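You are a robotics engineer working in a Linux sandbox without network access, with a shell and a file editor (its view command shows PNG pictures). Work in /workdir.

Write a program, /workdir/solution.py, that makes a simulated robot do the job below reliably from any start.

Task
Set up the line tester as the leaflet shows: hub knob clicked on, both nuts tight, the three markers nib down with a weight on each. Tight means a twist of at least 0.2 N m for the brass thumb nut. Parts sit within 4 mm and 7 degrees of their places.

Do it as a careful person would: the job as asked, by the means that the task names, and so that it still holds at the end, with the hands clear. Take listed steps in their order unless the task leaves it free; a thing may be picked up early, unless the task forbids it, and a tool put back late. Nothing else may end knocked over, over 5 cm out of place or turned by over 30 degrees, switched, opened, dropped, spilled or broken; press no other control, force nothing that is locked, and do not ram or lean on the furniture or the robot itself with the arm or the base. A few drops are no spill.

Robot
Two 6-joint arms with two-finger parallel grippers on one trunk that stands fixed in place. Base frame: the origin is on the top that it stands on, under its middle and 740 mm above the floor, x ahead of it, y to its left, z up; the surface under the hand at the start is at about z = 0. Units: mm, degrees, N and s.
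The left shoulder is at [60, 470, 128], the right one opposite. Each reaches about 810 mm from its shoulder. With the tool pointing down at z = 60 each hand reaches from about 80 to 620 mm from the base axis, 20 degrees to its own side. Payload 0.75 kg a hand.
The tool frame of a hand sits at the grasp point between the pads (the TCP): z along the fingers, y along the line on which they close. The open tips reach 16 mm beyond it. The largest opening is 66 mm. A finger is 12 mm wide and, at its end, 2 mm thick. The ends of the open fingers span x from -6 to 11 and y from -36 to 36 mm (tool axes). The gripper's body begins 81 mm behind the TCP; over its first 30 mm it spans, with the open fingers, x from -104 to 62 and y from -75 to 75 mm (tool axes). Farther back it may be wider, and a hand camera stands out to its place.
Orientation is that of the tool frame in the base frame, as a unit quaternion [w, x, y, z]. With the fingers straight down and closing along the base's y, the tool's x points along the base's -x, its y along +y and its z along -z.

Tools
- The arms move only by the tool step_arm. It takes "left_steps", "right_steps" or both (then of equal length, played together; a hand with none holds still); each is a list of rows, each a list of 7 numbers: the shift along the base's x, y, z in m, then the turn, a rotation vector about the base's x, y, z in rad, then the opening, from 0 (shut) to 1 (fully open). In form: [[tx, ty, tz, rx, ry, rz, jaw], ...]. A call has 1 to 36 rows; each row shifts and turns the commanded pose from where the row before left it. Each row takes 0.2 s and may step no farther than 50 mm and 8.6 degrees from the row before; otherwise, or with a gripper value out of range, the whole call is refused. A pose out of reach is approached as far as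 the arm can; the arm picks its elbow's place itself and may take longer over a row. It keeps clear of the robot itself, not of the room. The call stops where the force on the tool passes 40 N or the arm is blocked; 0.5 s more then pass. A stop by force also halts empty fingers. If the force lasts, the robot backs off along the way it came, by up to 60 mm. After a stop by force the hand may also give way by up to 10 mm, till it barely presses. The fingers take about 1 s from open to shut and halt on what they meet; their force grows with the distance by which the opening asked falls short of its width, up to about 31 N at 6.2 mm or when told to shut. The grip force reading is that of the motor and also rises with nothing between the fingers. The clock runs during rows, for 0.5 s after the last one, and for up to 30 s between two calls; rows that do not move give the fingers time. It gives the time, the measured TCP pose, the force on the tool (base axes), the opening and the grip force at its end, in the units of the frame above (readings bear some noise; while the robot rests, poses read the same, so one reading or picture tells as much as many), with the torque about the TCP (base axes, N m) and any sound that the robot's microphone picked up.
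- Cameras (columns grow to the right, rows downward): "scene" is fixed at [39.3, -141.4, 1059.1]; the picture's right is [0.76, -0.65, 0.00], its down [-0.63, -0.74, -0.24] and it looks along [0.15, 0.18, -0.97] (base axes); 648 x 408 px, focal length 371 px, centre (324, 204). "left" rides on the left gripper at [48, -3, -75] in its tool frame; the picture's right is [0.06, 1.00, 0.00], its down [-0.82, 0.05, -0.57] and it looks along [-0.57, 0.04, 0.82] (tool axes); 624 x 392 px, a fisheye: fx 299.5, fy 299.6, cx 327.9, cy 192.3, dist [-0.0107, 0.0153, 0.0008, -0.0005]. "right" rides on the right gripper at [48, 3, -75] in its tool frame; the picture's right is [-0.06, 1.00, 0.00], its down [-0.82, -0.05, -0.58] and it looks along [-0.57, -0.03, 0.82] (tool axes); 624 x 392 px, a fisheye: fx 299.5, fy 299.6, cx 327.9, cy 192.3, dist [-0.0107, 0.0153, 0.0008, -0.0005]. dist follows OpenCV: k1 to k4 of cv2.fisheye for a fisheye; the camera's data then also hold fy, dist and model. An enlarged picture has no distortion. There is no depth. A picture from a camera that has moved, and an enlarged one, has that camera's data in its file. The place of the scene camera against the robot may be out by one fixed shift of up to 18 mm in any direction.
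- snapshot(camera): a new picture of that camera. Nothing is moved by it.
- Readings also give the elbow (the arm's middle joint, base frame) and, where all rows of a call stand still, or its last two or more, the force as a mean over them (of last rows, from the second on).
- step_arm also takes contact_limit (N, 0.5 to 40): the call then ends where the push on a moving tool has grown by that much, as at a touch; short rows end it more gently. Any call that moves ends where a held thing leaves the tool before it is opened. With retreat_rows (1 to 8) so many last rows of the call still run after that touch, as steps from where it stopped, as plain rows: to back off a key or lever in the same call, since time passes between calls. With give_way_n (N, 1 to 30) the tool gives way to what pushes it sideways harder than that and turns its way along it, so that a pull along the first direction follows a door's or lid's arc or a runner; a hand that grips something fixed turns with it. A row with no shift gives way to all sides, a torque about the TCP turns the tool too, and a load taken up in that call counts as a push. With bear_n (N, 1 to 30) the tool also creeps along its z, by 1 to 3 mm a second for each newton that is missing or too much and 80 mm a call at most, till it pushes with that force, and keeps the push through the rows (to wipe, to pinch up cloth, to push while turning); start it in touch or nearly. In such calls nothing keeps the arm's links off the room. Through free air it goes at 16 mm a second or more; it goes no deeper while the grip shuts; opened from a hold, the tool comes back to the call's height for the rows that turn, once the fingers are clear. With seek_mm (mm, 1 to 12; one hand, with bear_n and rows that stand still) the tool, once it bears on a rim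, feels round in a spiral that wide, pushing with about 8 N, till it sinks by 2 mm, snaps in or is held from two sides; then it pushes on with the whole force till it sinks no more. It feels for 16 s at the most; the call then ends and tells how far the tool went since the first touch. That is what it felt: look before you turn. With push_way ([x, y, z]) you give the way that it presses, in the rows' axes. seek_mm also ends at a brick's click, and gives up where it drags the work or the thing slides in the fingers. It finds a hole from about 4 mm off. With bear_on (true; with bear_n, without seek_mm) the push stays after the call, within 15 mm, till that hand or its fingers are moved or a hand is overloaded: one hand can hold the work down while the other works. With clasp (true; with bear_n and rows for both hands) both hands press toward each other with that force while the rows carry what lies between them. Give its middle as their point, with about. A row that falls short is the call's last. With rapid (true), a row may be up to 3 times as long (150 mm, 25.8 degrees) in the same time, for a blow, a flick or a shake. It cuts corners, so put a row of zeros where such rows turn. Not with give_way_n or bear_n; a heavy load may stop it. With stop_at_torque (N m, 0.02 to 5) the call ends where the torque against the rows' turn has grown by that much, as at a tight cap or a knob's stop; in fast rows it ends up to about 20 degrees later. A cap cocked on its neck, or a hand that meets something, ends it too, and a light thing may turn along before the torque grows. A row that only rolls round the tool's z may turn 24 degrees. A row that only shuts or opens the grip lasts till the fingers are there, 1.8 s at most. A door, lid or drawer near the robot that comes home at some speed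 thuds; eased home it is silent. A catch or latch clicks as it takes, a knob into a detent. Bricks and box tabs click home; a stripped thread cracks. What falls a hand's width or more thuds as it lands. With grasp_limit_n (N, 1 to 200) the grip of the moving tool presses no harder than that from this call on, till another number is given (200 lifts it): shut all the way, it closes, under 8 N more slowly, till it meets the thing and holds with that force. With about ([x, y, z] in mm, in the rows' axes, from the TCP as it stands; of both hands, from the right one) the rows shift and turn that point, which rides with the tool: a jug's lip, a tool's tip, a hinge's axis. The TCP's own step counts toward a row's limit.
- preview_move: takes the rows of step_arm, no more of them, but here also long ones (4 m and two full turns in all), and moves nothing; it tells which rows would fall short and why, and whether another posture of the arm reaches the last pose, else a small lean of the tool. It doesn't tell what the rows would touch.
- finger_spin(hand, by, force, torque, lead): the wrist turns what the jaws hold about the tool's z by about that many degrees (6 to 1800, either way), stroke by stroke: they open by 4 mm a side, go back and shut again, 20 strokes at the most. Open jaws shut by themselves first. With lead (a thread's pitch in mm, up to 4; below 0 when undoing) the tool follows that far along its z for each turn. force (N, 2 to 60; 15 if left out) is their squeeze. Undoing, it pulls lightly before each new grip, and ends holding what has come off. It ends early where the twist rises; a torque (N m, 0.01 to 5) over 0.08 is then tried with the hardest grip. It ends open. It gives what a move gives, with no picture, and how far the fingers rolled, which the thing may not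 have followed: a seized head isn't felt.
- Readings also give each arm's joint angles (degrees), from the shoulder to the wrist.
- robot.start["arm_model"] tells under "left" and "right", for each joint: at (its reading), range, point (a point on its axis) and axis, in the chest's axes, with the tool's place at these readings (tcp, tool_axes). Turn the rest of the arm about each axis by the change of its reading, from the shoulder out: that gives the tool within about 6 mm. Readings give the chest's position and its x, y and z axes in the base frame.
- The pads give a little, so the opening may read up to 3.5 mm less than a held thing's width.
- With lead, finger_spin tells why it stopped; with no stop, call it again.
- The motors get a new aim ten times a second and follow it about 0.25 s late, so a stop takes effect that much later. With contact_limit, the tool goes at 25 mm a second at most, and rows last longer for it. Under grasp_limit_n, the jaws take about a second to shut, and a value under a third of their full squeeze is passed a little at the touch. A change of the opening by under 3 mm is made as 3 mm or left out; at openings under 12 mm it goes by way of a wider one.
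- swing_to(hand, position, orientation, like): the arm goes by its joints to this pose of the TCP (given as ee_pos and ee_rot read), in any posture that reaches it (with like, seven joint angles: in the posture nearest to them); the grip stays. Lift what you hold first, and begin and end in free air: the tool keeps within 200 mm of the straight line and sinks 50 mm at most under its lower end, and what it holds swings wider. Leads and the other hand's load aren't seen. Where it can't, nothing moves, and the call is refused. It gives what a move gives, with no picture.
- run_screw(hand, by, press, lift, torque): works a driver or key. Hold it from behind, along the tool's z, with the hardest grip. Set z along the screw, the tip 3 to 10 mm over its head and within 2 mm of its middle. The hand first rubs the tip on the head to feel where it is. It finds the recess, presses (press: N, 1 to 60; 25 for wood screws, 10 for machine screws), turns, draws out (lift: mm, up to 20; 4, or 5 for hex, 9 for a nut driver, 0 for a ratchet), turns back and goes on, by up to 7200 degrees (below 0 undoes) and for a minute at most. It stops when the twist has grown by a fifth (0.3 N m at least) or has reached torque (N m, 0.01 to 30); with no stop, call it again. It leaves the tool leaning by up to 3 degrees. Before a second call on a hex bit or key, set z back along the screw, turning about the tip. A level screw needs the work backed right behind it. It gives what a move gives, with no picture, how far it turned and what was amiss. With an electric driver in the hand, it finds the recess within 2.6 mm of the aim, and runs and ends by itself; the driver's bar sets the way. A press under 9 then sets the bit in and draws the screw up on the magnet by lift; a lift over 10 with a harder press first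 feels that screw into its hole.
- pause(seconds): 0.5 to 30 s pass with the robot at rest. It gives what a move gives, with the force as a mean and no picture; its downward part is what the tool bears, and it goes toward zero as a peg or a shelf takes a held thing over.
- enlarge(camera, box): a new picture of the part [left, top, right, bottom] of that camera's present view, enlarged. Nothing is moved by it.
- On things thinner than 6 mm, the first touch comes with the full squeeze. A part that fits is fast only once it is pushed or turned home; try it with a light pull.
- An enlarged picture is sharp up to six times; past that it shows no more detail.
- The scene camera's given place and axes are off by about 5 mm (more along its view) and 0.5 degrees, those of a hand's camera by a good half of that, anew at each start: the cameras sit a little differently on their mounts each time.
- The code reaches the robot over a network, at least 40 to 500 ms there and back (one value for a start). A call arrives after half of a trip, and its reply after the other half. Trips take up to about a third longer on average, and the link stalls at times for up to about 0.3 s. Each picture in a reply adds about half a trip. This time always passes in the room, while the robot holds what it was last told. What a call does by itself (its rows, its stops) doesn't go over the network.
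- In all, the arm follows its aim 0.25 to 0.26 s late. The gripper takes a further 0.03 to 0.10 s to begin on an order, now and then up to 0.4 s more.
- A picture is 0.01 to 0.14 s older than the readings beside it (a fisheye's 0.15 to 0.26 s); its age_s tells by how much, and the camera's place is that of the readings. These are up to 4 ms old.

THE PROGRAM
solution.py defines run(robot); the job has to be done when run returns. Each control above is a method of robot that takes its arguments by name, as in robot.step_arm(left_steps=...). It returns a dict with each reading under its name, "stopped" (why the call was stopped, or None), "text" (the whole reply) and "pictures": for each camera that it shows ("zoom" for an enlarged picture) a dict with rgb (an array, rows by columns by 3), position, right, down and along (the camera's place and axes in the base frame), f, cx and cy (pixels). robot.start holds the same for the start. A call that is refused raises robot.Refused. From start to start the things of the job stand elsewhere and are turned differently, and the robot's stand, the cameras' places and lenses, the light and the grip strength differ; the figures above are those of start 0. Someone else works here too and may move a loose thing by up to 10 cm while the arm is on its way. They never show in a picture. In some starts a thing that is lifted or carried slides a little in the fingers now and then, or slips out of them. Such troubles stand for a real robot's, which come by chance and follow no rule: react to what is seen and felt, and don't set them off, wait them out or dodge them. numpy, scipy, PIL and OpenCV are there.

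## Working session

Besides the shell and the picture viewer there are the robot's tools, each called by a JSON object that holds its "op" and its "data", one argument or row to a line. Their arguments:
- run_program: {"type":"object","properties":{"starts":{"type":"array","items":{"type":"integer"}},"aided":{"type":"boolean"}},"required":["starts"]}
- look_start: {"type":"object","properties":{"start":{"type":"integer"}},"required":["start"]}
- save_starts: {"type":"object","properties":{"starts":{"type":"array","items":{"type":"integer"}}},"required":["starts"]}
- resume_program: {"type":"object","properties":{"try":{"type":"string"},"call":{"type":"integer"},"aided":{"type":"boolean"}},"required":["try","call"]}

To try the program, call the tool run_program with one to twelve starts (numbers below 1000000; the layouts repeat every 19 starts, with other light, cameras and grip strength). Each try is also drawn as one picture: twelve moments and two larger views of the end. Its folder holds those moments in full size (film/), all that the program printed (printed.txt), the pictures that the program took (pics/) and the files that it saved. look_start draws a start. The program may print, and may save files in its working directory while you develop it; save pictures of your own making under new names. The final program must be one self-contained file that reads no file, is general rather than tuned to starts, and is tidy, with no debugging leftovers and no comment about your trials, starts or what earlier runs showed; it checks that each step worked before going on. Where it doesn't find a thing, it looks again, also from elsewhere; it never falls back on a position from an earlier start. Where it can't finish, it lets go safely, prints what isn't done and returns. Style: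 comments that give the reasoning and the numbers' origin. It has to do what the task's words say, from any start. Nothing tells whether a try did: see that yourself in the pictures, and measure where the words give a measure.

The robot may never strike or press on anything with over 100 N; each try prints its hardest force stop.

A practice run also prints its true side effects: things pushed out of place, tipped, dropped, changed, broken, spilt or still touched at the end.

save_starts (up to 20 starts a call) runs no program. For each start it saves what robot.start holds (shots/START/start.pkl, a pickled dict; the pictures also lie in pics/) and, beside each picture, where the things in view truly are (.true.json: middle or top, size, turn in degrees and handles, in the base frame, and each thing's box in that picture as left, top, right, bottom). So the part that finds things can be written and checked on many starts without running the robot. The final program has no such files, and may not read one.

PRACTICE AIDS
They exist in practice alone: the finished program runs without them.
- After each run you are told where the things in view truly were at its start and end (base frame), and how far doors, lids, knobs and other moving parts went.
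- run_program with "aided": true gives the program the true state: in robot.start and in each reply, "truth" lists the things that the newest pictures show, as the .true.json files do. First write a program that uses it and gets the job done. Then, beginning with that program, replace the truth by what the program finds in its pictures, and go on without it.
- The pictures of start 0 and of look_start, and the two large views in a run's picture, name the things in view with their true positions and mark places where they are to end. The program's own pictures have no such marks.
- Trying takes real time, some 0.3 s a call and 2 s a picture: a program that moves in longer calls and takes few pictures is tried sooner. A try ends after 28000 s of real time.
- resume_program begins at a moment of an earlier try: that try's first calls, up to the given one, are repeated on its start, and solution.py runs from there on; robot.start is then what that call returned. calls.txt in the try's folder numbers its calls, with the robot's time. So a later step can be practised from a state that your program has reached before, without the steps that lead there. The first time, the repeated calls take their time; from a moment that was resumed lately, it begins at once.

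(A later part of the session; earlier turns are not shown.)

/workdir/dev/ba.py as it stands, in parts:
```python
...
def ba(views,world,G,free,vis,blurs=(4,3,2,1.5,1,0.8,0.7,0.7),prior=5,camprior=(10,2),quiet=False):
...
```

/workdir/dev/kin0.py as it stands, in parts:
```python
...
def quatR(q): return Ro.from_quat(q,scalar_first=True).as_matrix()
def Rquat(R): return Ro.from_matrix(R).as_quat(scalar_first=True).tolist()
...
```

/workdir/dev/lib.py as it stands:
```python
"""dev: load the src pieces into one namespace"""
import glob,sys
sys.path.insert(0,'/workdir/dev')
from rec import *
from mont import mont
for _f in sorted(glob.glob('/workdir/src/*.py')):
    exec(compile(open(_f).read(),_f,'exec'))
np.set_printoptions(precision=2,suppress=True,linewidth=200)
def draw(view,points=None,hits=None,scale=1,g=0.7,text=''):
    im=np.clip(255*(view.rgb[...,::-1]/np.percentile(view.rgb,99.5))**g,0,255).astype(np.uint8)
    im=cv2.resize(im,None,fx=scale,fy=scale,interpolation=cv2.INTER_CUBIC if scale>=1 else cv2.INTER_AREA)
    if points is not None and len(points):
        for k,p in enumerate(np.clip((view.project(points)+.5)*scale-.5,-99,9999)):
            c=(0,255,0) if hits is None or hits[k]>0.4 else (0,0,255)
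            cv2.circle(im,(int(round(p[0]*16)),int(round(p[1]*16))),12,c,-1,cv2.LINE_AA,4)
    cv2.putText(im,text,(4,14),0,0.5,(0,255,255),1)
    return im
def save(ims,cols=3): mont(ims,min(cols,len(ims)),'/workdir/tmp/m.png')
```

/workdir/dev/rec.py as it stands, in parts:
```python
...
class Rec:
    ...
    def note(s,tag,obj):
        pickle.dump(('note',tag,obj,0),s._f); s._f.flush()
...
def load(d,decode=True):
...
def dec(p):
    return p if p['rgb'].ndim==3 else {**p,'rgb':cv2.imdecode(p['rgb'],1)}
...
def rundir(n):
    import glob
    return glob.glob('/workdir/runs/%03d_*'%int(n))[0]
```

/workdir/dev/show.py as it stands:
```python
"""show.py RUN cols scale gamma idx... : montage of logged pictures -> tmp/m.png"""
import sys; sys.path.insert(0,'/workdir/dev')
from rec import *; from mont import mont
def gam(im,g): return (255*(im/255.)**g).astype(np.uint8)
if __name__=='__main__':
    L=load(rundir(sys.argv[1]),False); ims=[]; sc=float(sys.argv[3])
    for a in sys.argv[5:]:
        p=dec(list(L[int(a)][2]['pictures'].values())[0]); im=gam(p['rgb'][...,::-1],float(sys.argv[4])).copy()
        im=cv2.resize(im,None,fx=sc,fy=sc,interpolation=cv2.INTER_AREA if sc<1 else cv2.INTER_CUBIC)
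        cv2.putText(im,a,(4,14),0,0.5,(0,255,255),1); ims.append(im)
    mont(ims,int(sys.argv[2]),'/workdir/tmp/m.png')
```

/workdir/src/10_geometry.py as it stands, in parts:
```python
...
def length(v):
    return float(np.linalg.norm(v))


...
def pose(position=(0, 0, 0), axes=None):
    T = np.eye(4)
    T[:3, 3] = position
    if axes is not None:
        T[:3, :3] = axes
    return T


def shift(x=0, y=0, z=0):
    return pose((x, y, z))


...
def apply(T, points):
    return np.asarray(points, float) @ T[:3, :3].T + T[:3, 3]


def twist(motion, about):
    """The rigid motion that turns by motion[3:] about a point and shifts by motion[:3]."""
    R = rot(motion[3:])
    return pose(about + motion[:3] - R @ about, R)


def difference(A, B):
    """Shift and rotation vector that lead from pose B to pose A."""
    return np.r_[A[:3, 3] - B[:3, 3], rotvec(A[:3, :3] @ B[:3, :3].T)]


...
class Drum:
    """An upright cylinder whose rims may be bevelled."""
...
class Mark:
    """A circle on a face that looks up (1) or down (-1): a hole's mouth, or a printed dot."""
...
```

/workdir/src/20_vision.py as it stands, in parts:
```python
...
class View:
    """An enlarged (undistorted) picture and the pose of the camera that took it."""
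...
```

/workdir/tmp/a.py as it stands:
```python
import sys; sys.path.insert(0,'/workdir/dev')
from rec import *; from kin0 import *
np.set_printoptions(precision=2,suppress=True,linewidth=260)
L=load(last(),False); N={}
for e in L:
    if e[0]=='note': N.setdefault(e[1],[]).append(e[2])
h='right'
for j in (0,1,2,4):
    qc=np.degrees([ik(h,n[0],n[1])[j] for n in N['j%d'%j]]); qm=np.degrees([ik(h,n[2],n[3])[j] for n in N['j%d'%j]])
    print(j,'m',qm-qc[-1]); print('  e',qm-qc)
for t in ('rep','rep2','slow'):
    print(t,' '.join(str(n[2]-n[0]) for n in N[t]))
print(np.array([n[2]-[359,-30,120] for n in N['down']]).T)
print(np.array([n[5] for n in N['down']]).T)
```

```bash
cd /workdir; cat >> tmp/a.py <<'E'
print('=====')
for t in ('j4','j2'):
  q0=ik(h,N[t][-1][0],N[t][-1][1])
  for n in N[t][3:30]: print(np.degrees(ik(h,n[0],n[1])-q0)[int(t[1])].round(1),np.degrees(ik(h,n[2],n[3])-q0),n[2]-n[0],n[5])
E
python3 tmp/a.py | sed -n '/=====/,$p'
```

```text
=====
0.8 [-0.01  0.74  0.77 -0.13  0.55 -0.03] [ -0.73  -2.09 -10.82] [-3.8, -5.5, -2.1]
1.0 [ 0.01  0.81  0.64 -0.17  0.76 -0.01] [ -0.54  -1.72 -10.83] [-1.5, -1.7, -0.6]
1.2 [-0.01  0.77  0.77 -0.22  0.84 -0.03] [ -0.25  -1.94 -11.04] [-4.0, -5.2, -2.6]
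1.4 [-0.01  0.75  0.79 -0.22  0.83 -0.02] [  0.04  -1.36 -11.06] [1.8, 2.5, -0.7]
1.6 [-0.01  0.75  0.79 -0.22  0.83 -0.02] [  0.43  -0.79 -11.08] [0.9, 3.8, 0.8]
1.8 [-0.02  0.85  0.6  -0.23  1.59  0.07] [ -0.17  -1.91 -10.9 ] [-1.4, -0.9, -0.3]
2.0 [-0.01  0.84  0.63 -0.23  1.58  0.08] [  0.12  -1.34 -10.92] [1.9, 2.6, -0.7]
1.8 [ 0.01  0.83  0.65 -0.27  1.72  0.09] [ -0.57  -2.41 -10.9 ] [-2.9, -3.1, -1.6]
1.6 [-0.    0.82  0.55 -0.21  1.93  0.08] [ -1.27  -3.19 -10.28] [-7.0, -10.8, -3.3]
1.4 [-0.01  0.91  0.41 -0.23  1.73  0.07] [ -0.86  -2.86 -10.36] [-3.8, -5.1, -0.3]
1.2 [-0.04  0.93  0.36 -0.14  1.44  0.04] [ -0.65  -2.44 -10.34] [-0.5, -1.0, 0.2]
1.0 [-0.    0.84  0.49 -0.    1.18 -0.03] [ -1.44  -2.22 -10.23] [-0.4, 0.4, 1.3]
0.8 [ 0.02  0.98  0.28 -0.07  0.91 -0.01] [ -0.83  -1.39 -10.42] [2.3, 4.3, 0.7]
0.6 [ 0.01  0.85  0.5  -0.03  0.65 -0.02] [ -1.22  -1.87 -10.41] [0.0, -0.6, -0.1]
0.4 [-0.    0.79  0.6  -0.01  0.2  -0.03] [ -0.92  -1.45 -10.4 ] [1.6, 4.0, 2.0]
0.2 [-0.02  0.74  0.69  0.03  0.01 -0.05] [ -1.11  -1.72 -10.4 ] [4.9, 6.8, 2.5]
0.0 [-0.02  0.74  0.69  0.03  0.01 -0.05] [ -1.5  -2.3 -10.4] [-1.3, -1.8, 0.3]
-0.2 [ 0.01  0.89  0.39 -0.04 -0.2  -0.01] [ -0.89  -1.38 -10.3 ] [2.6, 4.1, 1.9]
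-0.4 [ 0.01  0.89  0.39 -0.04 -0.2  -0.01] [ -1.28  -1.95 -10.3 ] [-2.4, -2.7, -1.3]
-0.6 [ 0.01  0.81  0.49 -0.01 -0.63 -0.02] [ -1.08  -1.53 -10.11] [2.5, 1.4, 0.4]
-0.8 [ 0.04  0.84  0.44 -0.07 -0.71  0.01] [ -1.27  -1.71 -10.12] [1.2, 1.3, 1.2]
-1.0 [-0.01  0.82  0.31 -0.03 -0.72 -0.03] [-1.16 -1.98 -9.33] [-8.6, -11.4, -3.3]
-1.2 [-0.02  0.79  0.37 -0.02 -1.42 -0.04] [-0.25 -0.76 -9.34] [4.6, 6.0, 3.4]
-1.4 [-0.02  0.79  0.38 -0.02 -1.43 -0.04] [-0.64 -1.34 -9.46] [4.5, 6.0, 3.0]
-1.6 [-0.02  0.79  0.38 -0.02 -1.43 -0.04] [-1.03 -1.91 -9.48] [-2.9, -3.2, 0.9]
-1.8 [ 0.    0.93  0.19 -0.05 -1.88 -0.02] [-0.23 -0.59 -9.7 ] [3.9, 6.5, 2.5]
-2.0 [ 0.    0.93  0.19 -0.05 -1.88 -0.02] [-0.62 -1.16 -9.72] [4.7, 6.5, 3.3]
0.8 [-0.06  0.49  1.3   0.03 -0.36 -0.04] [-0.06 -0.88 -7.13] [1.4, 0.8, 2.1]
1.0 [-0.06  0.61  1.29  0.07  0.05  0.06] [-0.54 -1.37 -7.1 ] [-6.2, -8.6, -2.4]
1.2 [-0.04  0.65  1.21 -0.03  0.14  0.09] [-0.02 -0.86 -6.06] [-3.5, -3.8, 0.1]
1.4 [-0.04  0.6   1.37 -0.03  0.04  0.09] [ 0.3  -0.44 -5.33] [2.1, 3.2, 2.6]
1.6 [-0.05  0.65  1.95 -0.02 -0.34  0.03] [ 0.22 -0.62 -7.81] [-0.3, -1.1, 1.5]
1.8 [-0.02  0.74  1.72 -0.1   0.11 -0.04] [ 0.24 -0.59 -6.38] [0.2, -0.3, 2.1]
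2.0 [-0.04  0.75  1.71 -0.1   0.12 -0.06] [ 0.87 -0.07 -5.36] [1.1, 0.3, 1.9]
1.8 [-0.04  0.75  1.71 -0.1   0.12 -0.06] [ 0.44 -0.69 -6.38] [0.1, 0.3, 2.2]
1.6 [-0.01  0.67  1.88 -0.14  0.17 -0.03] [-0.58 -1.92 -7.61] [-6.4, -7.7, -1.3]
1.4 [-0.01  0.67  1.88 -0.14  0.17 -0.03] [-1.   -2.54 -8.63] [-6.6, -10.1, -2.0]
1.2 [-0.03  0.97  1.03 -0.15  0.73 -0.05] [-0.62 -2.26 -7.96] [-7.1, -12.9, -3.7]
1.0 [0.03 0.9  1.16 0.06 0.55 0.1 ] [-1.94 -2.07 -9.1 ] [-5.0, -7.5, -1.3]
0.8 [-0.02  0.97  1.09  0.08  0.14  0.11] [ -1.16  -1.48 -10.43] [0.2, 1.4, 0.9]
0.6 [-0.02  0.97  1.09  0.08  0.14  0.11] [ -1.57  -2.09 -11.47] [-3.0, -5.2, -2.1]
0.4 [-0.01  0.85  1.29  0.07 -0.19  0.12] [ -1.78  -2.3  -12.41] [0.3, 0.8, 1.2]
0.2 [-0.02  0.95  0.85  0.07  0.15  0.1 ] [ -1.79  -2.6  -12.15] [-7.7, -9.7, -3.3]
0.0 [-0.01  0.89  0.65  0.15  0.09 -0.04] [ -2.   -2.2 -11.6] [-7.3, -10.1, -3.0]
-0.2 [-0.01  0.78  0.81  0.13 -0.21 -0.04] [ -2.11  -2.4  -12.45] [0.3, -0.4, 0.8]
-0.4 [ 0.03  0.78  0.46  0.02 -0.06  0.  ] [ -2.01  -2.39 -11.7 ] [-6.7, -9.4, -3.8]
-0.6 [-0.01  0.79 -0.09  0.05  0.06 -0.04] [ -1.31  -1.78 -10.05] [-6.6, -10.2, -2.0]
-0.8 [ 0.02  0.87 -0.56 -0.01  0.37 -0.  ] [-1.41 -1.77 -9.31] [-7.7, -10.9, -3.7]
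-1.0 [ 0.03  0.91 -0.65  0.02 -0.01 -0.  ] [ -1.01  -0.95 -10.37] [3.1, 3.5, 1.9]
-1.2 [-0.01  0.86 -0.66  0.07  0.16 -0.04] [ -1.6   -2.03 -10.83] [-6.8, -9.9, -3.3]
-1.4 [ 0.02  0.82 -0.6   0.02  0.04 -0.01] [ -1.9   -2.41 -11.89] [-0.2, -1.7, -1.3]
-1.6 [-0.03  0.83 -1.06  0.1   0.17 -0.06] [ -1.49  -2.09 -10.65] [-6.4, -10.5, -3.6]
-1.8 [-0.03  0.89 -1.29  0.14  0.19 -0.06] [ -1.58  -1.96 -11.02] [-0.4, -0.9, 0.8]
-2.0 [-0.01  0.85 -1.28  0.08  0.12 -0.03] [ -1.86  -2.33 -11.79] [-7.2, -9.8, -3.2]
```

```bash
cd /workdir; cat > tmp/kp.py <<'E'
import sys; sys.path.insert(0,'/workdir/dev')
from rec import *; from kin0 import *
np.set_printoptions(precision=2,suppress=True,linewidth=260)
L=load(rundir(5),False); h='right'; E=[];Tq=[]
for i,e in enumerate(L):
    if e[0]=='note':
        n=e[2]; r=L[i-1][2]; q=ik(h,n[2],n[3]); p,R=fk(h,q); J=[]
        for j in range(6):
            p2,R2=fk(h,q+np.eye(6)[j]*1e-5); J.append(np.r_[(p2-p)/1000,Ro.from_matrix(R2@R.T).as_rotvec()]/1e-5)
        Tq.append(np.array(J)@np.r_[r[h+'_wrist_force'],r[h+'_ft_torque']]); E.append(q-ik(h,n[0],n[1]))
E=np.array(E);Tq=np.array(Tq)
for j in range(6): print(j,np.polyfit(E[:,j],Tq[:,j],1),np.corrcoef(E[:,j],Tq[:,j])[0,1].round(2),(Tq[:,j].std()/E[:,j].std()).round(0),np.percentile(Tq[:,j],[2,98]))
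# finger corners by triangulation
L=load(rundir(4),False)
for h,idx in (('right',(13,15,17)),('left',(221,223,225))):
  for i in idx:
    p=dec(L[i][2]['pictures']['zoom']); g=cv2.GaussianBlur(p['rgb'].mean(2),(0,0),.8); m=(g<55).astype(np.uint8); m[:170]=0; m[400:]=0
    print(L[i-1][2][h+'_grip_width'],[cv2.approxPolyDP(c,1.2,True)[:,0].tolist() for c in cv2.findContours(m,0,1)[0] if cv2.contourArea(c)>3000])
import pickle
for s in range(0,19,3):
    d=pickle.load(open(f'shots/{s}/start.pkl','rb'))
    print([quatR(d[h+'_ee_rot']).T@(d['pictures'][h]['position']-d[h+'_ee_pos']) for h in ('left','right')])
E
python3 tmp/kp.py
```

```text
0 [23.97 -0.01] 0.12 194.0 [-0.66  0.53]
1 [52.28 -1.25] 0.4 131.0 [-1.81  2.  ]
2 [150.29  -1.81] 0.34 438.0 [-3.89  3.67]
3 [ 7.09 -0.02] 0.12 60.0 [-0.31  0.22]
4 [57.07 -0.65] 0.17 344.0 [-3.28  2.6 ]
5 [-3.2 -0. ] -0.19 17.0 [-0.04  0.04]
66.0 [[[521, 209], [519, 211], [512, 269], [564, 399], [623, 399], [623, 230], [531, 209]], [[0, 170], [0, 191], [24, 213], [49, 246], [46, 250], [0, 265], [0, 399], [73, 399], [111, 291], [100, 255], [99, 245], [95, 235], [83, 236], [79, 238], [73, 237], [71, 230], [63, 216], [63, 212], [60, 210], [60, 202], [54, 201], [51, 191], [38, 177], [40, 172], [37, 174], [35, 170]]]
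33.0 [[[411, 217], [410, 276], [443, 399], [623, 399], [623, 277], [420, 215]], [[0, 170], [0, 190], [25, 214], [40, 232], [52, 250], [64, 275], [64, 278], [58, 282], [0, 304], [0, 399], [183, 399], [195, 345], [200, 331], [203, 330], [202, 314], [209, 287], [199, 231], [195, 229], [187, 230], [175, 236], [87, 269], [84, 264], [84, 257], [90, 250], [90, 244], [87, 240], [77, 241], [73, 237], [58, 210], [57, 204], [48, 196], [49, 193], [42, 185], [42, 181], [35, 178], [35, 170]]]
17.1 [[[360, 219], [361, 279], [386, 399], [623, 399], [623, 311], [370, 219]], [[0, 170], [0, 190], [26, 215], [40, 232], [59, 263], [72, 296], [72, 299], [67, 303], [0, 331], [0, 399], [237, 399], [257, 285], [249, 227], [240, 227], [193, 248], [190, 248], [188, 245], [181, 246], [180, 251], [173, 256], [107, 285], [91, 290], [89, 279], [82, 262], [87, 251], [87, 247], [83, 242], [79, 243], [72, 238], [56, 208], [43, 194], [41, 189], [34, 183], [31, 178], [32, 172], [28, 174], [23, 170]]]
66.0 [[[536, 225], [520, 282], [561, 399], [623, 399], [623, 250], [550, 227]], [[107, 201], [98, 200], [0, 220], [0, 399], [59, 398], [116, 260]]]
33.0 [[[431, 220], [421, 277], [448, 399], [623, 399], [623, 287], [477, 234], [449, 222], [437, 219]], [[216, 207], [207, 206], [0, 263], [0, 399], [181, 399], [219, 266]]]
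17.1 [[[379, 218], [373, 277], [393, 399], [623, 399], [623, 313], [391, 218]], [[268, 210], [259, 209], [0, 293], [0, 399], [239, 399], [268, 270]]]
[array([ 47.98,  -3.23, -74.97]), array([ 47.61,   3.13, -76.17])]
[array([ 48.15,  -3.55, -74.94]), array([ 47.47,   3.14, -76.16])]
[array([ 47.93,  -3.03, -74.97]), array([ 47.52,   3.14, -76.36])]
[array([ 47.93,  -3.28, -74.88]), array([ 47.5 ,   3.07, -76.06])]
[array([ 48.05,  -3.45, -74.74]), array([ 47.46,   2.99, -75.86])]
[array([ 47.83,  -3.59, -74.69]), array([ 48.64,   3.19, -75.34])]
[array([ 48.03,  -3.23, -74.87]), array([ 47.66,   3.08, -76.07])]
```

```bash
cd /workdir
cat > src/30_kit.py <<'E'
BOARD_TOP, PLATE_TOP = 9, 21
POST_Y, POST_TOP, SPINDLE_TOP = 114, 109, 41
DOT_X, HOLE_Y = -86, (74, 34, -55)
def board_shapes(): return [Box((-180, -380, 0), (140, 380, BOARD_TOP))]
def plate_shapes():
    return ([Box((-95, -135, BOARD_TOP), (95, 135, PLATE_TOP)), Drum(4, PLATE_TOP, SPINDLE_TOP, (0, 1.2), foot_seen=False)]
            + [Drum(4, PLATE_TOP, POST_TOP, (0, 0.8), (0, y), foot_seen=False) for y in (-POST_Y, POST_Y)]
            + [Mark(5.4, PLATE_TOP, at=(DOT_X, y)) for y in HOLE_Y])
E
cat > src/40_arm.py <<'E'
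# ---------------------------------------------------------------------------
# The arm: kinematics, what its readings truly mean, and its moves.
# ---------------------------------------------------------------------------

UPPER_ARM, FOREARM, HAND = np.array([59.55, 0, 300]), 300.0, 199.7  # from robot.start['arm_model']
OPEN = 66.0


def ry(a):
    c, s = np.cos(a), np.sin(a)
    return np.array([[c, 0, s], [0, 1, 0], [-s, 0, c]])


def rz(a):
    c, s = np.cos(a), np.sin(a)
    return np.array([[c, -s, 0], [s, c, 0], [0, 0, 1]])


class Kinematics:
    """Waist, shoulder, elbow, forearm roll, wrist pitch and tool roll, signed as on the right arm."""

    def __init__(self, start, side):
        model = start['arm_model'][side]
        self.shoulder = np.round(np.add(start['chest position'], model['point'][1]))
        self.signs = np.array([1, 0, 0, 1, 0, 1]) * (np.sign(model['axis'][0][2]) - 1) + 1
        self.limits = np.sort(np.delete(model['range'], 2, axis=0) * self.signs[:, None]) * DEG

    def from_reading(self, degrees):
        return np.delete(degrees, 2) * self.signs * DEG

    def to_reading(self, q):
        return np.insert(q * self.signs / DEG, 2, 0).tolist()

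    def chain(self, q, longer=(0, 0)):
        """Elbow, wrist and tool pose."""
        R = rz(q[0]) @ ry(q[1])
        elbow = self.shoulder + R @ (UPPER_ARM + longer[0] * Z)
        R = R @ ry(q[2])
        wrist = elbow + R[:, 2] * (FOREARM + longer[1])
        R = R @ rz(q[3]) @ ry(q[4]) @ rz(q[5])
        return elbow, wrist, pose(wrist + R[:, 2] * HAND, R)

    def forward(self, q):
        return self.chain(q)[2]

    def inverse(self, T, near=None, bend=1):
        """Joint angles for a tool pose, or None out of reach: next to near, else with that wrist bend."""
        wrist = T[:3, 3] - T[:3, 2] * HAND - self.shoulder
        upper, crook = np.hypot(UPPER_ARM[0], UPPER_ARM[2]), np.arctan2(UPPER_ARM[0], UPPER_ARM[2])
        cosine = (wrist @ wrist - upper ** 2 - FOREARM ** 2) / (2 * upper * FOREARM)
        if abs(cosine) > 1:
            return None
        waist, elbow = np.arctan2(wrist[1], wrist[0]), np.arccos(cosine)
        lean = (np.arctan2(np.hypot(wrist[0], wrist[1]), wrist[2])
                - np.arctan2(FOREARM * np.sin(elbow), upper + FOREARM * cosine))
        M = (rz(waist) @ ry(lean + elbow)).T @ T[:3, :3]
        s = bend if near is None else (1 if near[4] >= 0 else -1)
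        q = np.array([waist, lean - crook, elbow + crook, np.arctan2(s * M[1, 2], s * M[0, 2]),
                      s * np.arccos(np.clip(M[2, 2], -1, 1)), np.arctan2(s * M[2, 1], -s * M[2, 0])])
        return q if near is None else near + (q - near + np.pi) % (2 * np.pi) - np.pi

    def room(self, q):
        """Degrees to the nearest joint stop, to a straight elbow or to a straight wrist."""
        if q is None:
            return -99.0
        stops = min((q - self.limits[:, 0]).min(), (self.limits[:, 1] - q).min())
        return min(stops / DEG, (q[2] / DEG - 24) * 0.6, abs(q[4]) / DEG - 14)


class Calibration:
    """Where the tool truly is for a given reading: a Kalman filter fed by the hand's camera.

    The state: six joint offsets, the sag of shoulder, elbow and wrist, two link lengths, the
    arm's place against the tester, the tool's seat on the wrist, and a local rest that is
    forgotten as the arm moves on.
    """

    LOCAL = np.r_[[0.7] * 3, [0.15 * DEG] * 3]
    DOUBT = np.r_[[2.5 * DEG] * 6, [0.7 * DEG] * 3, 3, 3, 12, 12, 2, [1] * 3, [0.4 * DEG] * 3, LOCAL]

    def __init__(self, kinematics):
        self.kinematics, self.where = kinematics, None
        self.state, self.covariance = np.zeros(len(self.DOUBT)), np.diag(self.DOUBT ** 2)

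    def true_pose(self, q, state=None):
        s = self.state if state is None else state
        sag = s[6:9] * [np.sin(q[1] + 0.2) + 0.6 * np.sin(q[1] + q[2]), np.sin(q[1] + q[2]),
                        np.cos(q[1] + q[2]) * np.sin(q[4]) + np.sin(q[1] + q[2]) * np.cos(q[3]) * np.cos(q[4])]
        T = self.kinematics.chain(q + s[:6] + [0, sag[0], sag[1], 0, sag[2], 0], s[9:11])[2]
        T = pose(s[11:14]) @ T @ pose(s[14:17], rot(s[17:20]))
        return twist(s[20:], T[:3, 3]) @ T

    def joints_for(self, T, near=None, bend=1):
        """The joint readings at which the tool truly has this pose."""
        aim = T
        for _ in range(4):
            q = self.kinematics.inverse(aim, near, bend)
            if q is None:
                return None
            aim = aim @ inv(self.true_pose(q)) @ T
        return self.kinematics.inverse(aim, q)

    def move_to(self, q):
        kept = 1.0 if self.where is None else np.exp(-length((q - self.where) * [1, 1, 1, 0.5, 0.5, 0.3]) / 0.6)
        scale = np.r_[np.ones(20), np.full(6, kept)]
        self.state, self.where = self.state * scale, q
        self.covariance = self.covariance * np.outer(scale, scale)
        self.covariance[20:, 20:] += np.diag(self.LOCAL ** 2) * (1.03 - kept ** 2)

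    def rates(self, q):
        T = self.true_pose(q)
        return np.array([difference(self.true_pose(q, self.state + step), T) / step.max()
                         for step in np.diag(self.DOUBT * 1e-3)]).T

    def doubt(self, q):
        """The expected error of the tool's pose, as the freedom of a fit."""
        H = self.rates(q)
        return np.linalg.cholesky(H @ self.covariance @ H.T).T

    def learn(self, q, seen, spread):
        before = self.state
        spread = spread + np.diag(np.r_[[0.1] * 3, [0.02 * DEG] * 3] ** 2)
        for _ in range(3):
            H = self.rates(q)
            gain = self.covariance @ H.T @ np.linalg.inv(H @ self.covariance @ H.T + spread)
            self.state = before + gain @ (difference(seen, self.true_pose(q)) + H @ (self.state - before))
        rest = np.eye(len(before)) - gain @ H
        self.covariance = rest @ self.covariance @ rest.T + gain @ spread @ gain.T


class Lens:
    """Turns a wanted field of view into the box that enlarge takes."""

    def __init__(self, picture):
        self.focal = np.array([picture['f'], picture.get('fy', picture['f'])])
        self.centre = np.array([picture['cx'], picture['cy']])
        self.size = np.array(np.shape(picture['rgb'])[1::-1])
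        self.fisheye = picture.get('model') == 'fisheye'

    def box(self, direction, half):
        """A flat box about a direction in the camera's axes; the picture comes back taller."""
        middle = direction[:2] / max(direction[2], 0.2 * length(direction))
        flat = middle + np.array([[-half, 0], [0, 0], [half, 0]])
        if self.fisheye:
            radius = np.linalg.norm(flat, axis=1, keepdims=True) + 1e-9
            flat = flat * np.arctan(radius) / radius
        pixels = flat * self.focal + self.centre
        row = np.clip((pixels[:, 1].min() + pixels[:, 1].max()) / 2, 1, self.size[1] - 1)
        left = np.clip(pixels[0, 0], 0, self.size[0] - 40)
        right = np.clip(pixels[2, 0], left + 40, self.size[0])
        return [int(round(v)) for v in (left, row - 1, right, row + 1)]
E
cat > solution.py <<'E'
import sys; sys.path.insert(0,'/workdir/dev'); sys.path.insert(0,'/workdir/tmp')
from geo0 import *
import kin0
def run(robot):
    rb=Rec(robot); D=pickle.load(open('/workdir/tmp/D4.pkl','rb')); cal={}; C={}; arm={}; lens={}
    for h,off in (('left',(-.24,1.9,1.44)),('right',(1.47,-.43,1.73))):
        K=Kinematics(robot.start,h); cal[h]=Calibration(K); arm[h]=kin0.A(rb,h); lens[h]=Lens(robot.start['pictures'][h])
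        Cs=[inv(d[3])@d[1] for d in D[h]]; c=pose(np.mean([c[:3,3] for c in Cs],0),Rotation.from_matrix([c[:3,:3] for c in Cs]).mean().as_matrix()); C[h]=(c,c@shift(*off))
        for d in D[h][:24]:
            q=K.inverse(d[1]@inv(c)); cal[h].move_to(q); cal[h].learn(q,d[2]@inv(C[h][1]),np.diag([.5]*3+[.002]*3)**2)
    def go(h,T,bend=1):
        q=cal[h].joints_for(T,bend=bend); K=cal[h].kinematics
        if K.room(q)<0: print('no',h,T[:3,3],q); return False
        A=K.forward(q); arm[h].p,arm[h].R=A[:3,3],A[:3,:3]
        try: rb.swing_to(hand=h,position=A[:3,3].tolist(),orientation=kin0.Rquat(A[:3,:3]),like=K.to_reading(q))
        except rb.Refused as e: print(e); return False
        r=rb.pause(seconds=.5); arm[h].q=K.from_reading(r[h+'_joint angles']); return True
    def shot(h,tag,P=None,mm=None):
        K=cal[h].kinematics; cam=cal[h].true_pose(arm[h].q)@C[h][1]
        if P is None: box=[120,0,530,200]
        else: d=apply(inv(cam),P); box=lens[h].box(d,max(mm/d[2],0.16))
        v=View(rb.enlarge(camera=h,box=box)['pictures']['zoom']); q=K.inverse(v.T@inv(C[h][0]),arm[h].q)
        rb.note(tag,(h,cal[h].true_pose(q)@C[h][1],cal['right'].true_pose(arm['right'].q),P))
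    def aimcam(h,P,el,dist,daz=0):
        K=cal[h].kinematics; az=np.arctan2(*(np.array(P)-K.shoulder)[1::-1])+daz*DEG
        R=rz(az)@ry((90+el+12)*DEG)@rz(np.pi*.9) if False else rz(az)@ry((90+el+8)*DEG)
        eye=np.array(P)-dist*(rz(az)@ry((90+el)*DEG))[:,2]
        return pose(eye-R@C[h][1][:3,3],R)
    go('right',pose((330,-80,230),kin0.DOWN))
    go('left',pose((300,130,290),rz(-1.3)@ry(110*DEG)))
    for yaw in (0,90,160):
        go('right',pose((330,-80,230),rz(yaw*DEG)@kin0.DOWN)); shot('left','grip',(330,-80,330),170); shot('left','grip',(330,-80,250),60)
        if yaw==90:
            arm['right'].jaw=0.1; arm['right'].go(arm['right'].p); shot('left','grip',(330,-80,330),170); shot('left','grip',(330,-80,250),60); arm['right'].jaw=1; arm['right'].go(arm['right'].p)
    go('left',pose((330,400,290),kin0.DOWN))
    for h,lst in (('right',[('spindle',(359,-30,31)),('post',(359,-144,95)),('ring',(315,-200,13)),('bush',(232,-262,23)),('sleeve',(282,-300,45)),('nut',(345,-394,17)),('knob',(214,-375,21)),('lsleeve',(416,-440,10)),('peg',(409,-300,40)),('hole',(209,-114,31))]),('left',[('hub',(395,296,28)),('lweight',(277,369,12)),('weight',(194,328,20)),('marker',(268,305,140)),('block',(268,305,64))])):
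        for tag,P in lst:
            for el,dist,daz in ((75,215 if P[2]<60 else 170,0),(45,290 if P[2]<60 else 200,25 if h=='right' else -25)):
                if h=='left' and P[2]<100: dist+=80
                if go(h,aimcam(h,P,el,dist,daz)): shot(h,'wide'); shot(h,tag,P,25)
        go(h,pose((330,400*(1 if h=='left' else -1),290),kin0.DOWN))
E
```

```text
(no output)
```

{"op": "run_program", "data": {
  "starts": [5]
}}

```text
start 5: the program ran to its end; ended at 185 s after 143 calls; force stops 0; side effects: none; picture: runs/006_start5/film.png
truly, at the start (base frame, mm): bearing ring middle [315.0, -200.0, 13.0], turned 172.0 degrees; black turntable middle [395.0, 296.0, 24.0], turned 90.0 degrees; round test card middle [409.0, -300.0, 40.0], turned -90.0 degrees; spacer sleeve middle [282.0, -300.0, 38.0], turned 73.0 degrees; spacer sleeve middle [416.0, -440.0, 10.0], turned -1.0 degrees; yellow bridge middle [209.0, -30.0, 25.0], turned -90.0 degrees; guide bush middle [214.0, -205.0, 23.0], turned -90.0 degrees; black sample marker middle [268.0, 245.0, 82.0], turned -90.0 degrees; steel weight middle [485.0, 136.0, 20.0], turned -100.0 degrees; guide bush middle [321.0, -254.0, 23.0], turned -161.0 degrees; blue sample marker middle [268.0, 186.0, 82.0], turned -90.0 degrees; steel weight middle [277.0, 369.0, 12.0], turned -3.0 degrees; guide bush middle [232.0, -262.0, 23.0], turned 26.0 degrees; red sample marker middle [268.0, 305.0, 82.0], turned -90.0 degrees; steel weight middle [194.0, 328.0, 20.0], turned 135.0 degrees; red hub knob middle [214.0, -375.0, 21.0], turned -90.0 degrees
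truly, at the end (base frame, mm): bearing ring middle [315.0, -200.0, 13.0], turned 172.0 degrees; black turntable middle [395.0, 296.0, 24.0], turned 90.0 degrees; round test card middle [409.0, -300.0, 40.0], turned -90.0 degrees; spacer sleeve middle [282.0, -300.0, 38.0], turned 73.0 degrees; spacer sleeve middle [416.0, -440.0, 10.0], turned -1.0 degrees; yellow bridge middle [209.0, -30.0, 25.0], turned -90.0 degrees; guide bush middle [214.0, -205.0, 23.0], turned -90.0 degrees; black sample marker middle [268.0, 245.0, 82.0], turned -90.0 degrees; steel weight middle [485.0, 136.0, 20.0], turned -100.0 degrees; guide bush middle [321.0, -254.0, 23.0], turned -161.0 degrees; blue sample marker middle [268.0, 186.0, 82.0], turned -90.0 degrees; steel weight middle [277.0, 369.0, 12.0], turned -3.0 degrees; guide bush middle [232.0, -262.0, 23.0], turned 26.0 degrees; red sample marker middle [268.0, 305.0, 82.0], turned -90.0 degrees; steel weight middle [194.0, 328.0, 20.0], turned 135.0 degrees; red hub knob middle [214.0, -375.0, 21.0], turned -90.0 degrees
it found no way there; nothing moved
```

```bash
cd /workdir; cat > tmp/g1.py <<'E'
from geo0 import *
L=load(rundir(6),False); V={}
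for i,e in enumerate(L):
    if e[0]=='note':
        v=View(dec(L[i-1][2]['pictures']['zoom'])); v.h,v.T,v.tool,v.P=e[2]; v.i=i; V.setdefault(e[1],[]).append(v)
if __name__=='__main__':
    print({k:len(v) for k,v in V.items()})
    ims=[]
    for k,v in enumerate(V['grip'][:6]):
        g=np.array([(a,0,z) if k<2 else (0,a,z) for a in range(-120,121,20 if k%2==0 else 10) for z in range(-300,21,20 if k%2==0 else 10)])
        ims.append(draw(v,apply(v.tool,g),(g[:,2]%100!=0)&(g[:,:2].sum(1)!=0),g=0.45))
    save([ims[k] for k in (0,2,4,1,3,5)])
E
python3 tmp/g1.py
```

```text
{'grip': 8, 'wide': 29, 'spindle': 2, 'post': 2, 'ring': 2, 'bush': 2, 'sleeve': 2, 'nut': 2, 'knob': 1, 'lsleeve': 2, 'peg': 2, 'hole': 2, 'hub': 2, 'lweight': 2, 'weight': 2, 'marker': 2, 'block': 2}
```

View /workdir/tmp/m.png

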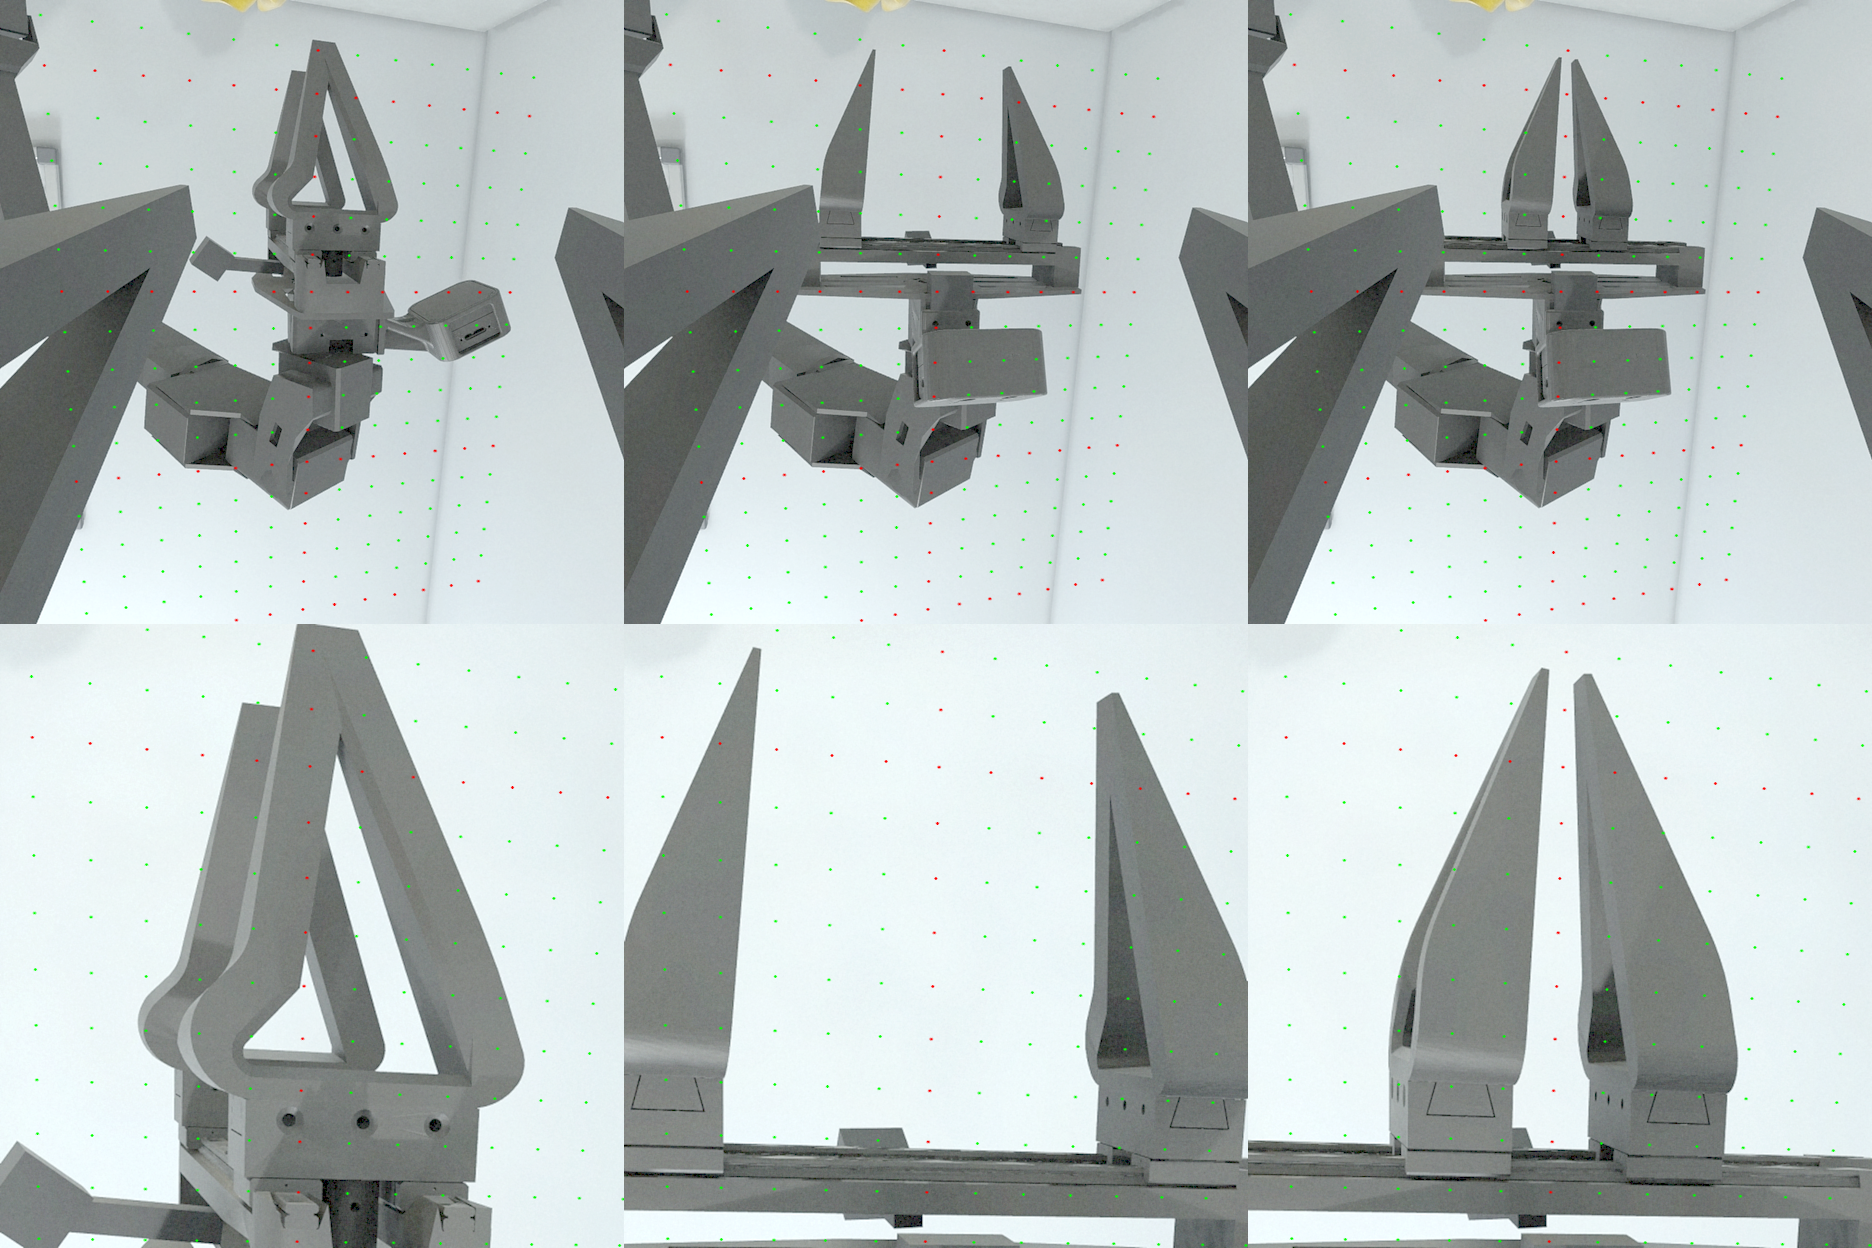

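```bash
cd /workdir
cat > tmp/g2.py <<'E'
from g1 import *
ims=[]
for k in V:
    if k in ('grip','wide'): continue
    for v in (V[k] if k in('bush','nut','hub','lweight','sleeve') else V[k][-1:]): ims.append(draw(v,scale=0.62,text=k,g=.8))
save(ims,5)
E
python3 tmp/g2.py
```

```text
(no output)
```

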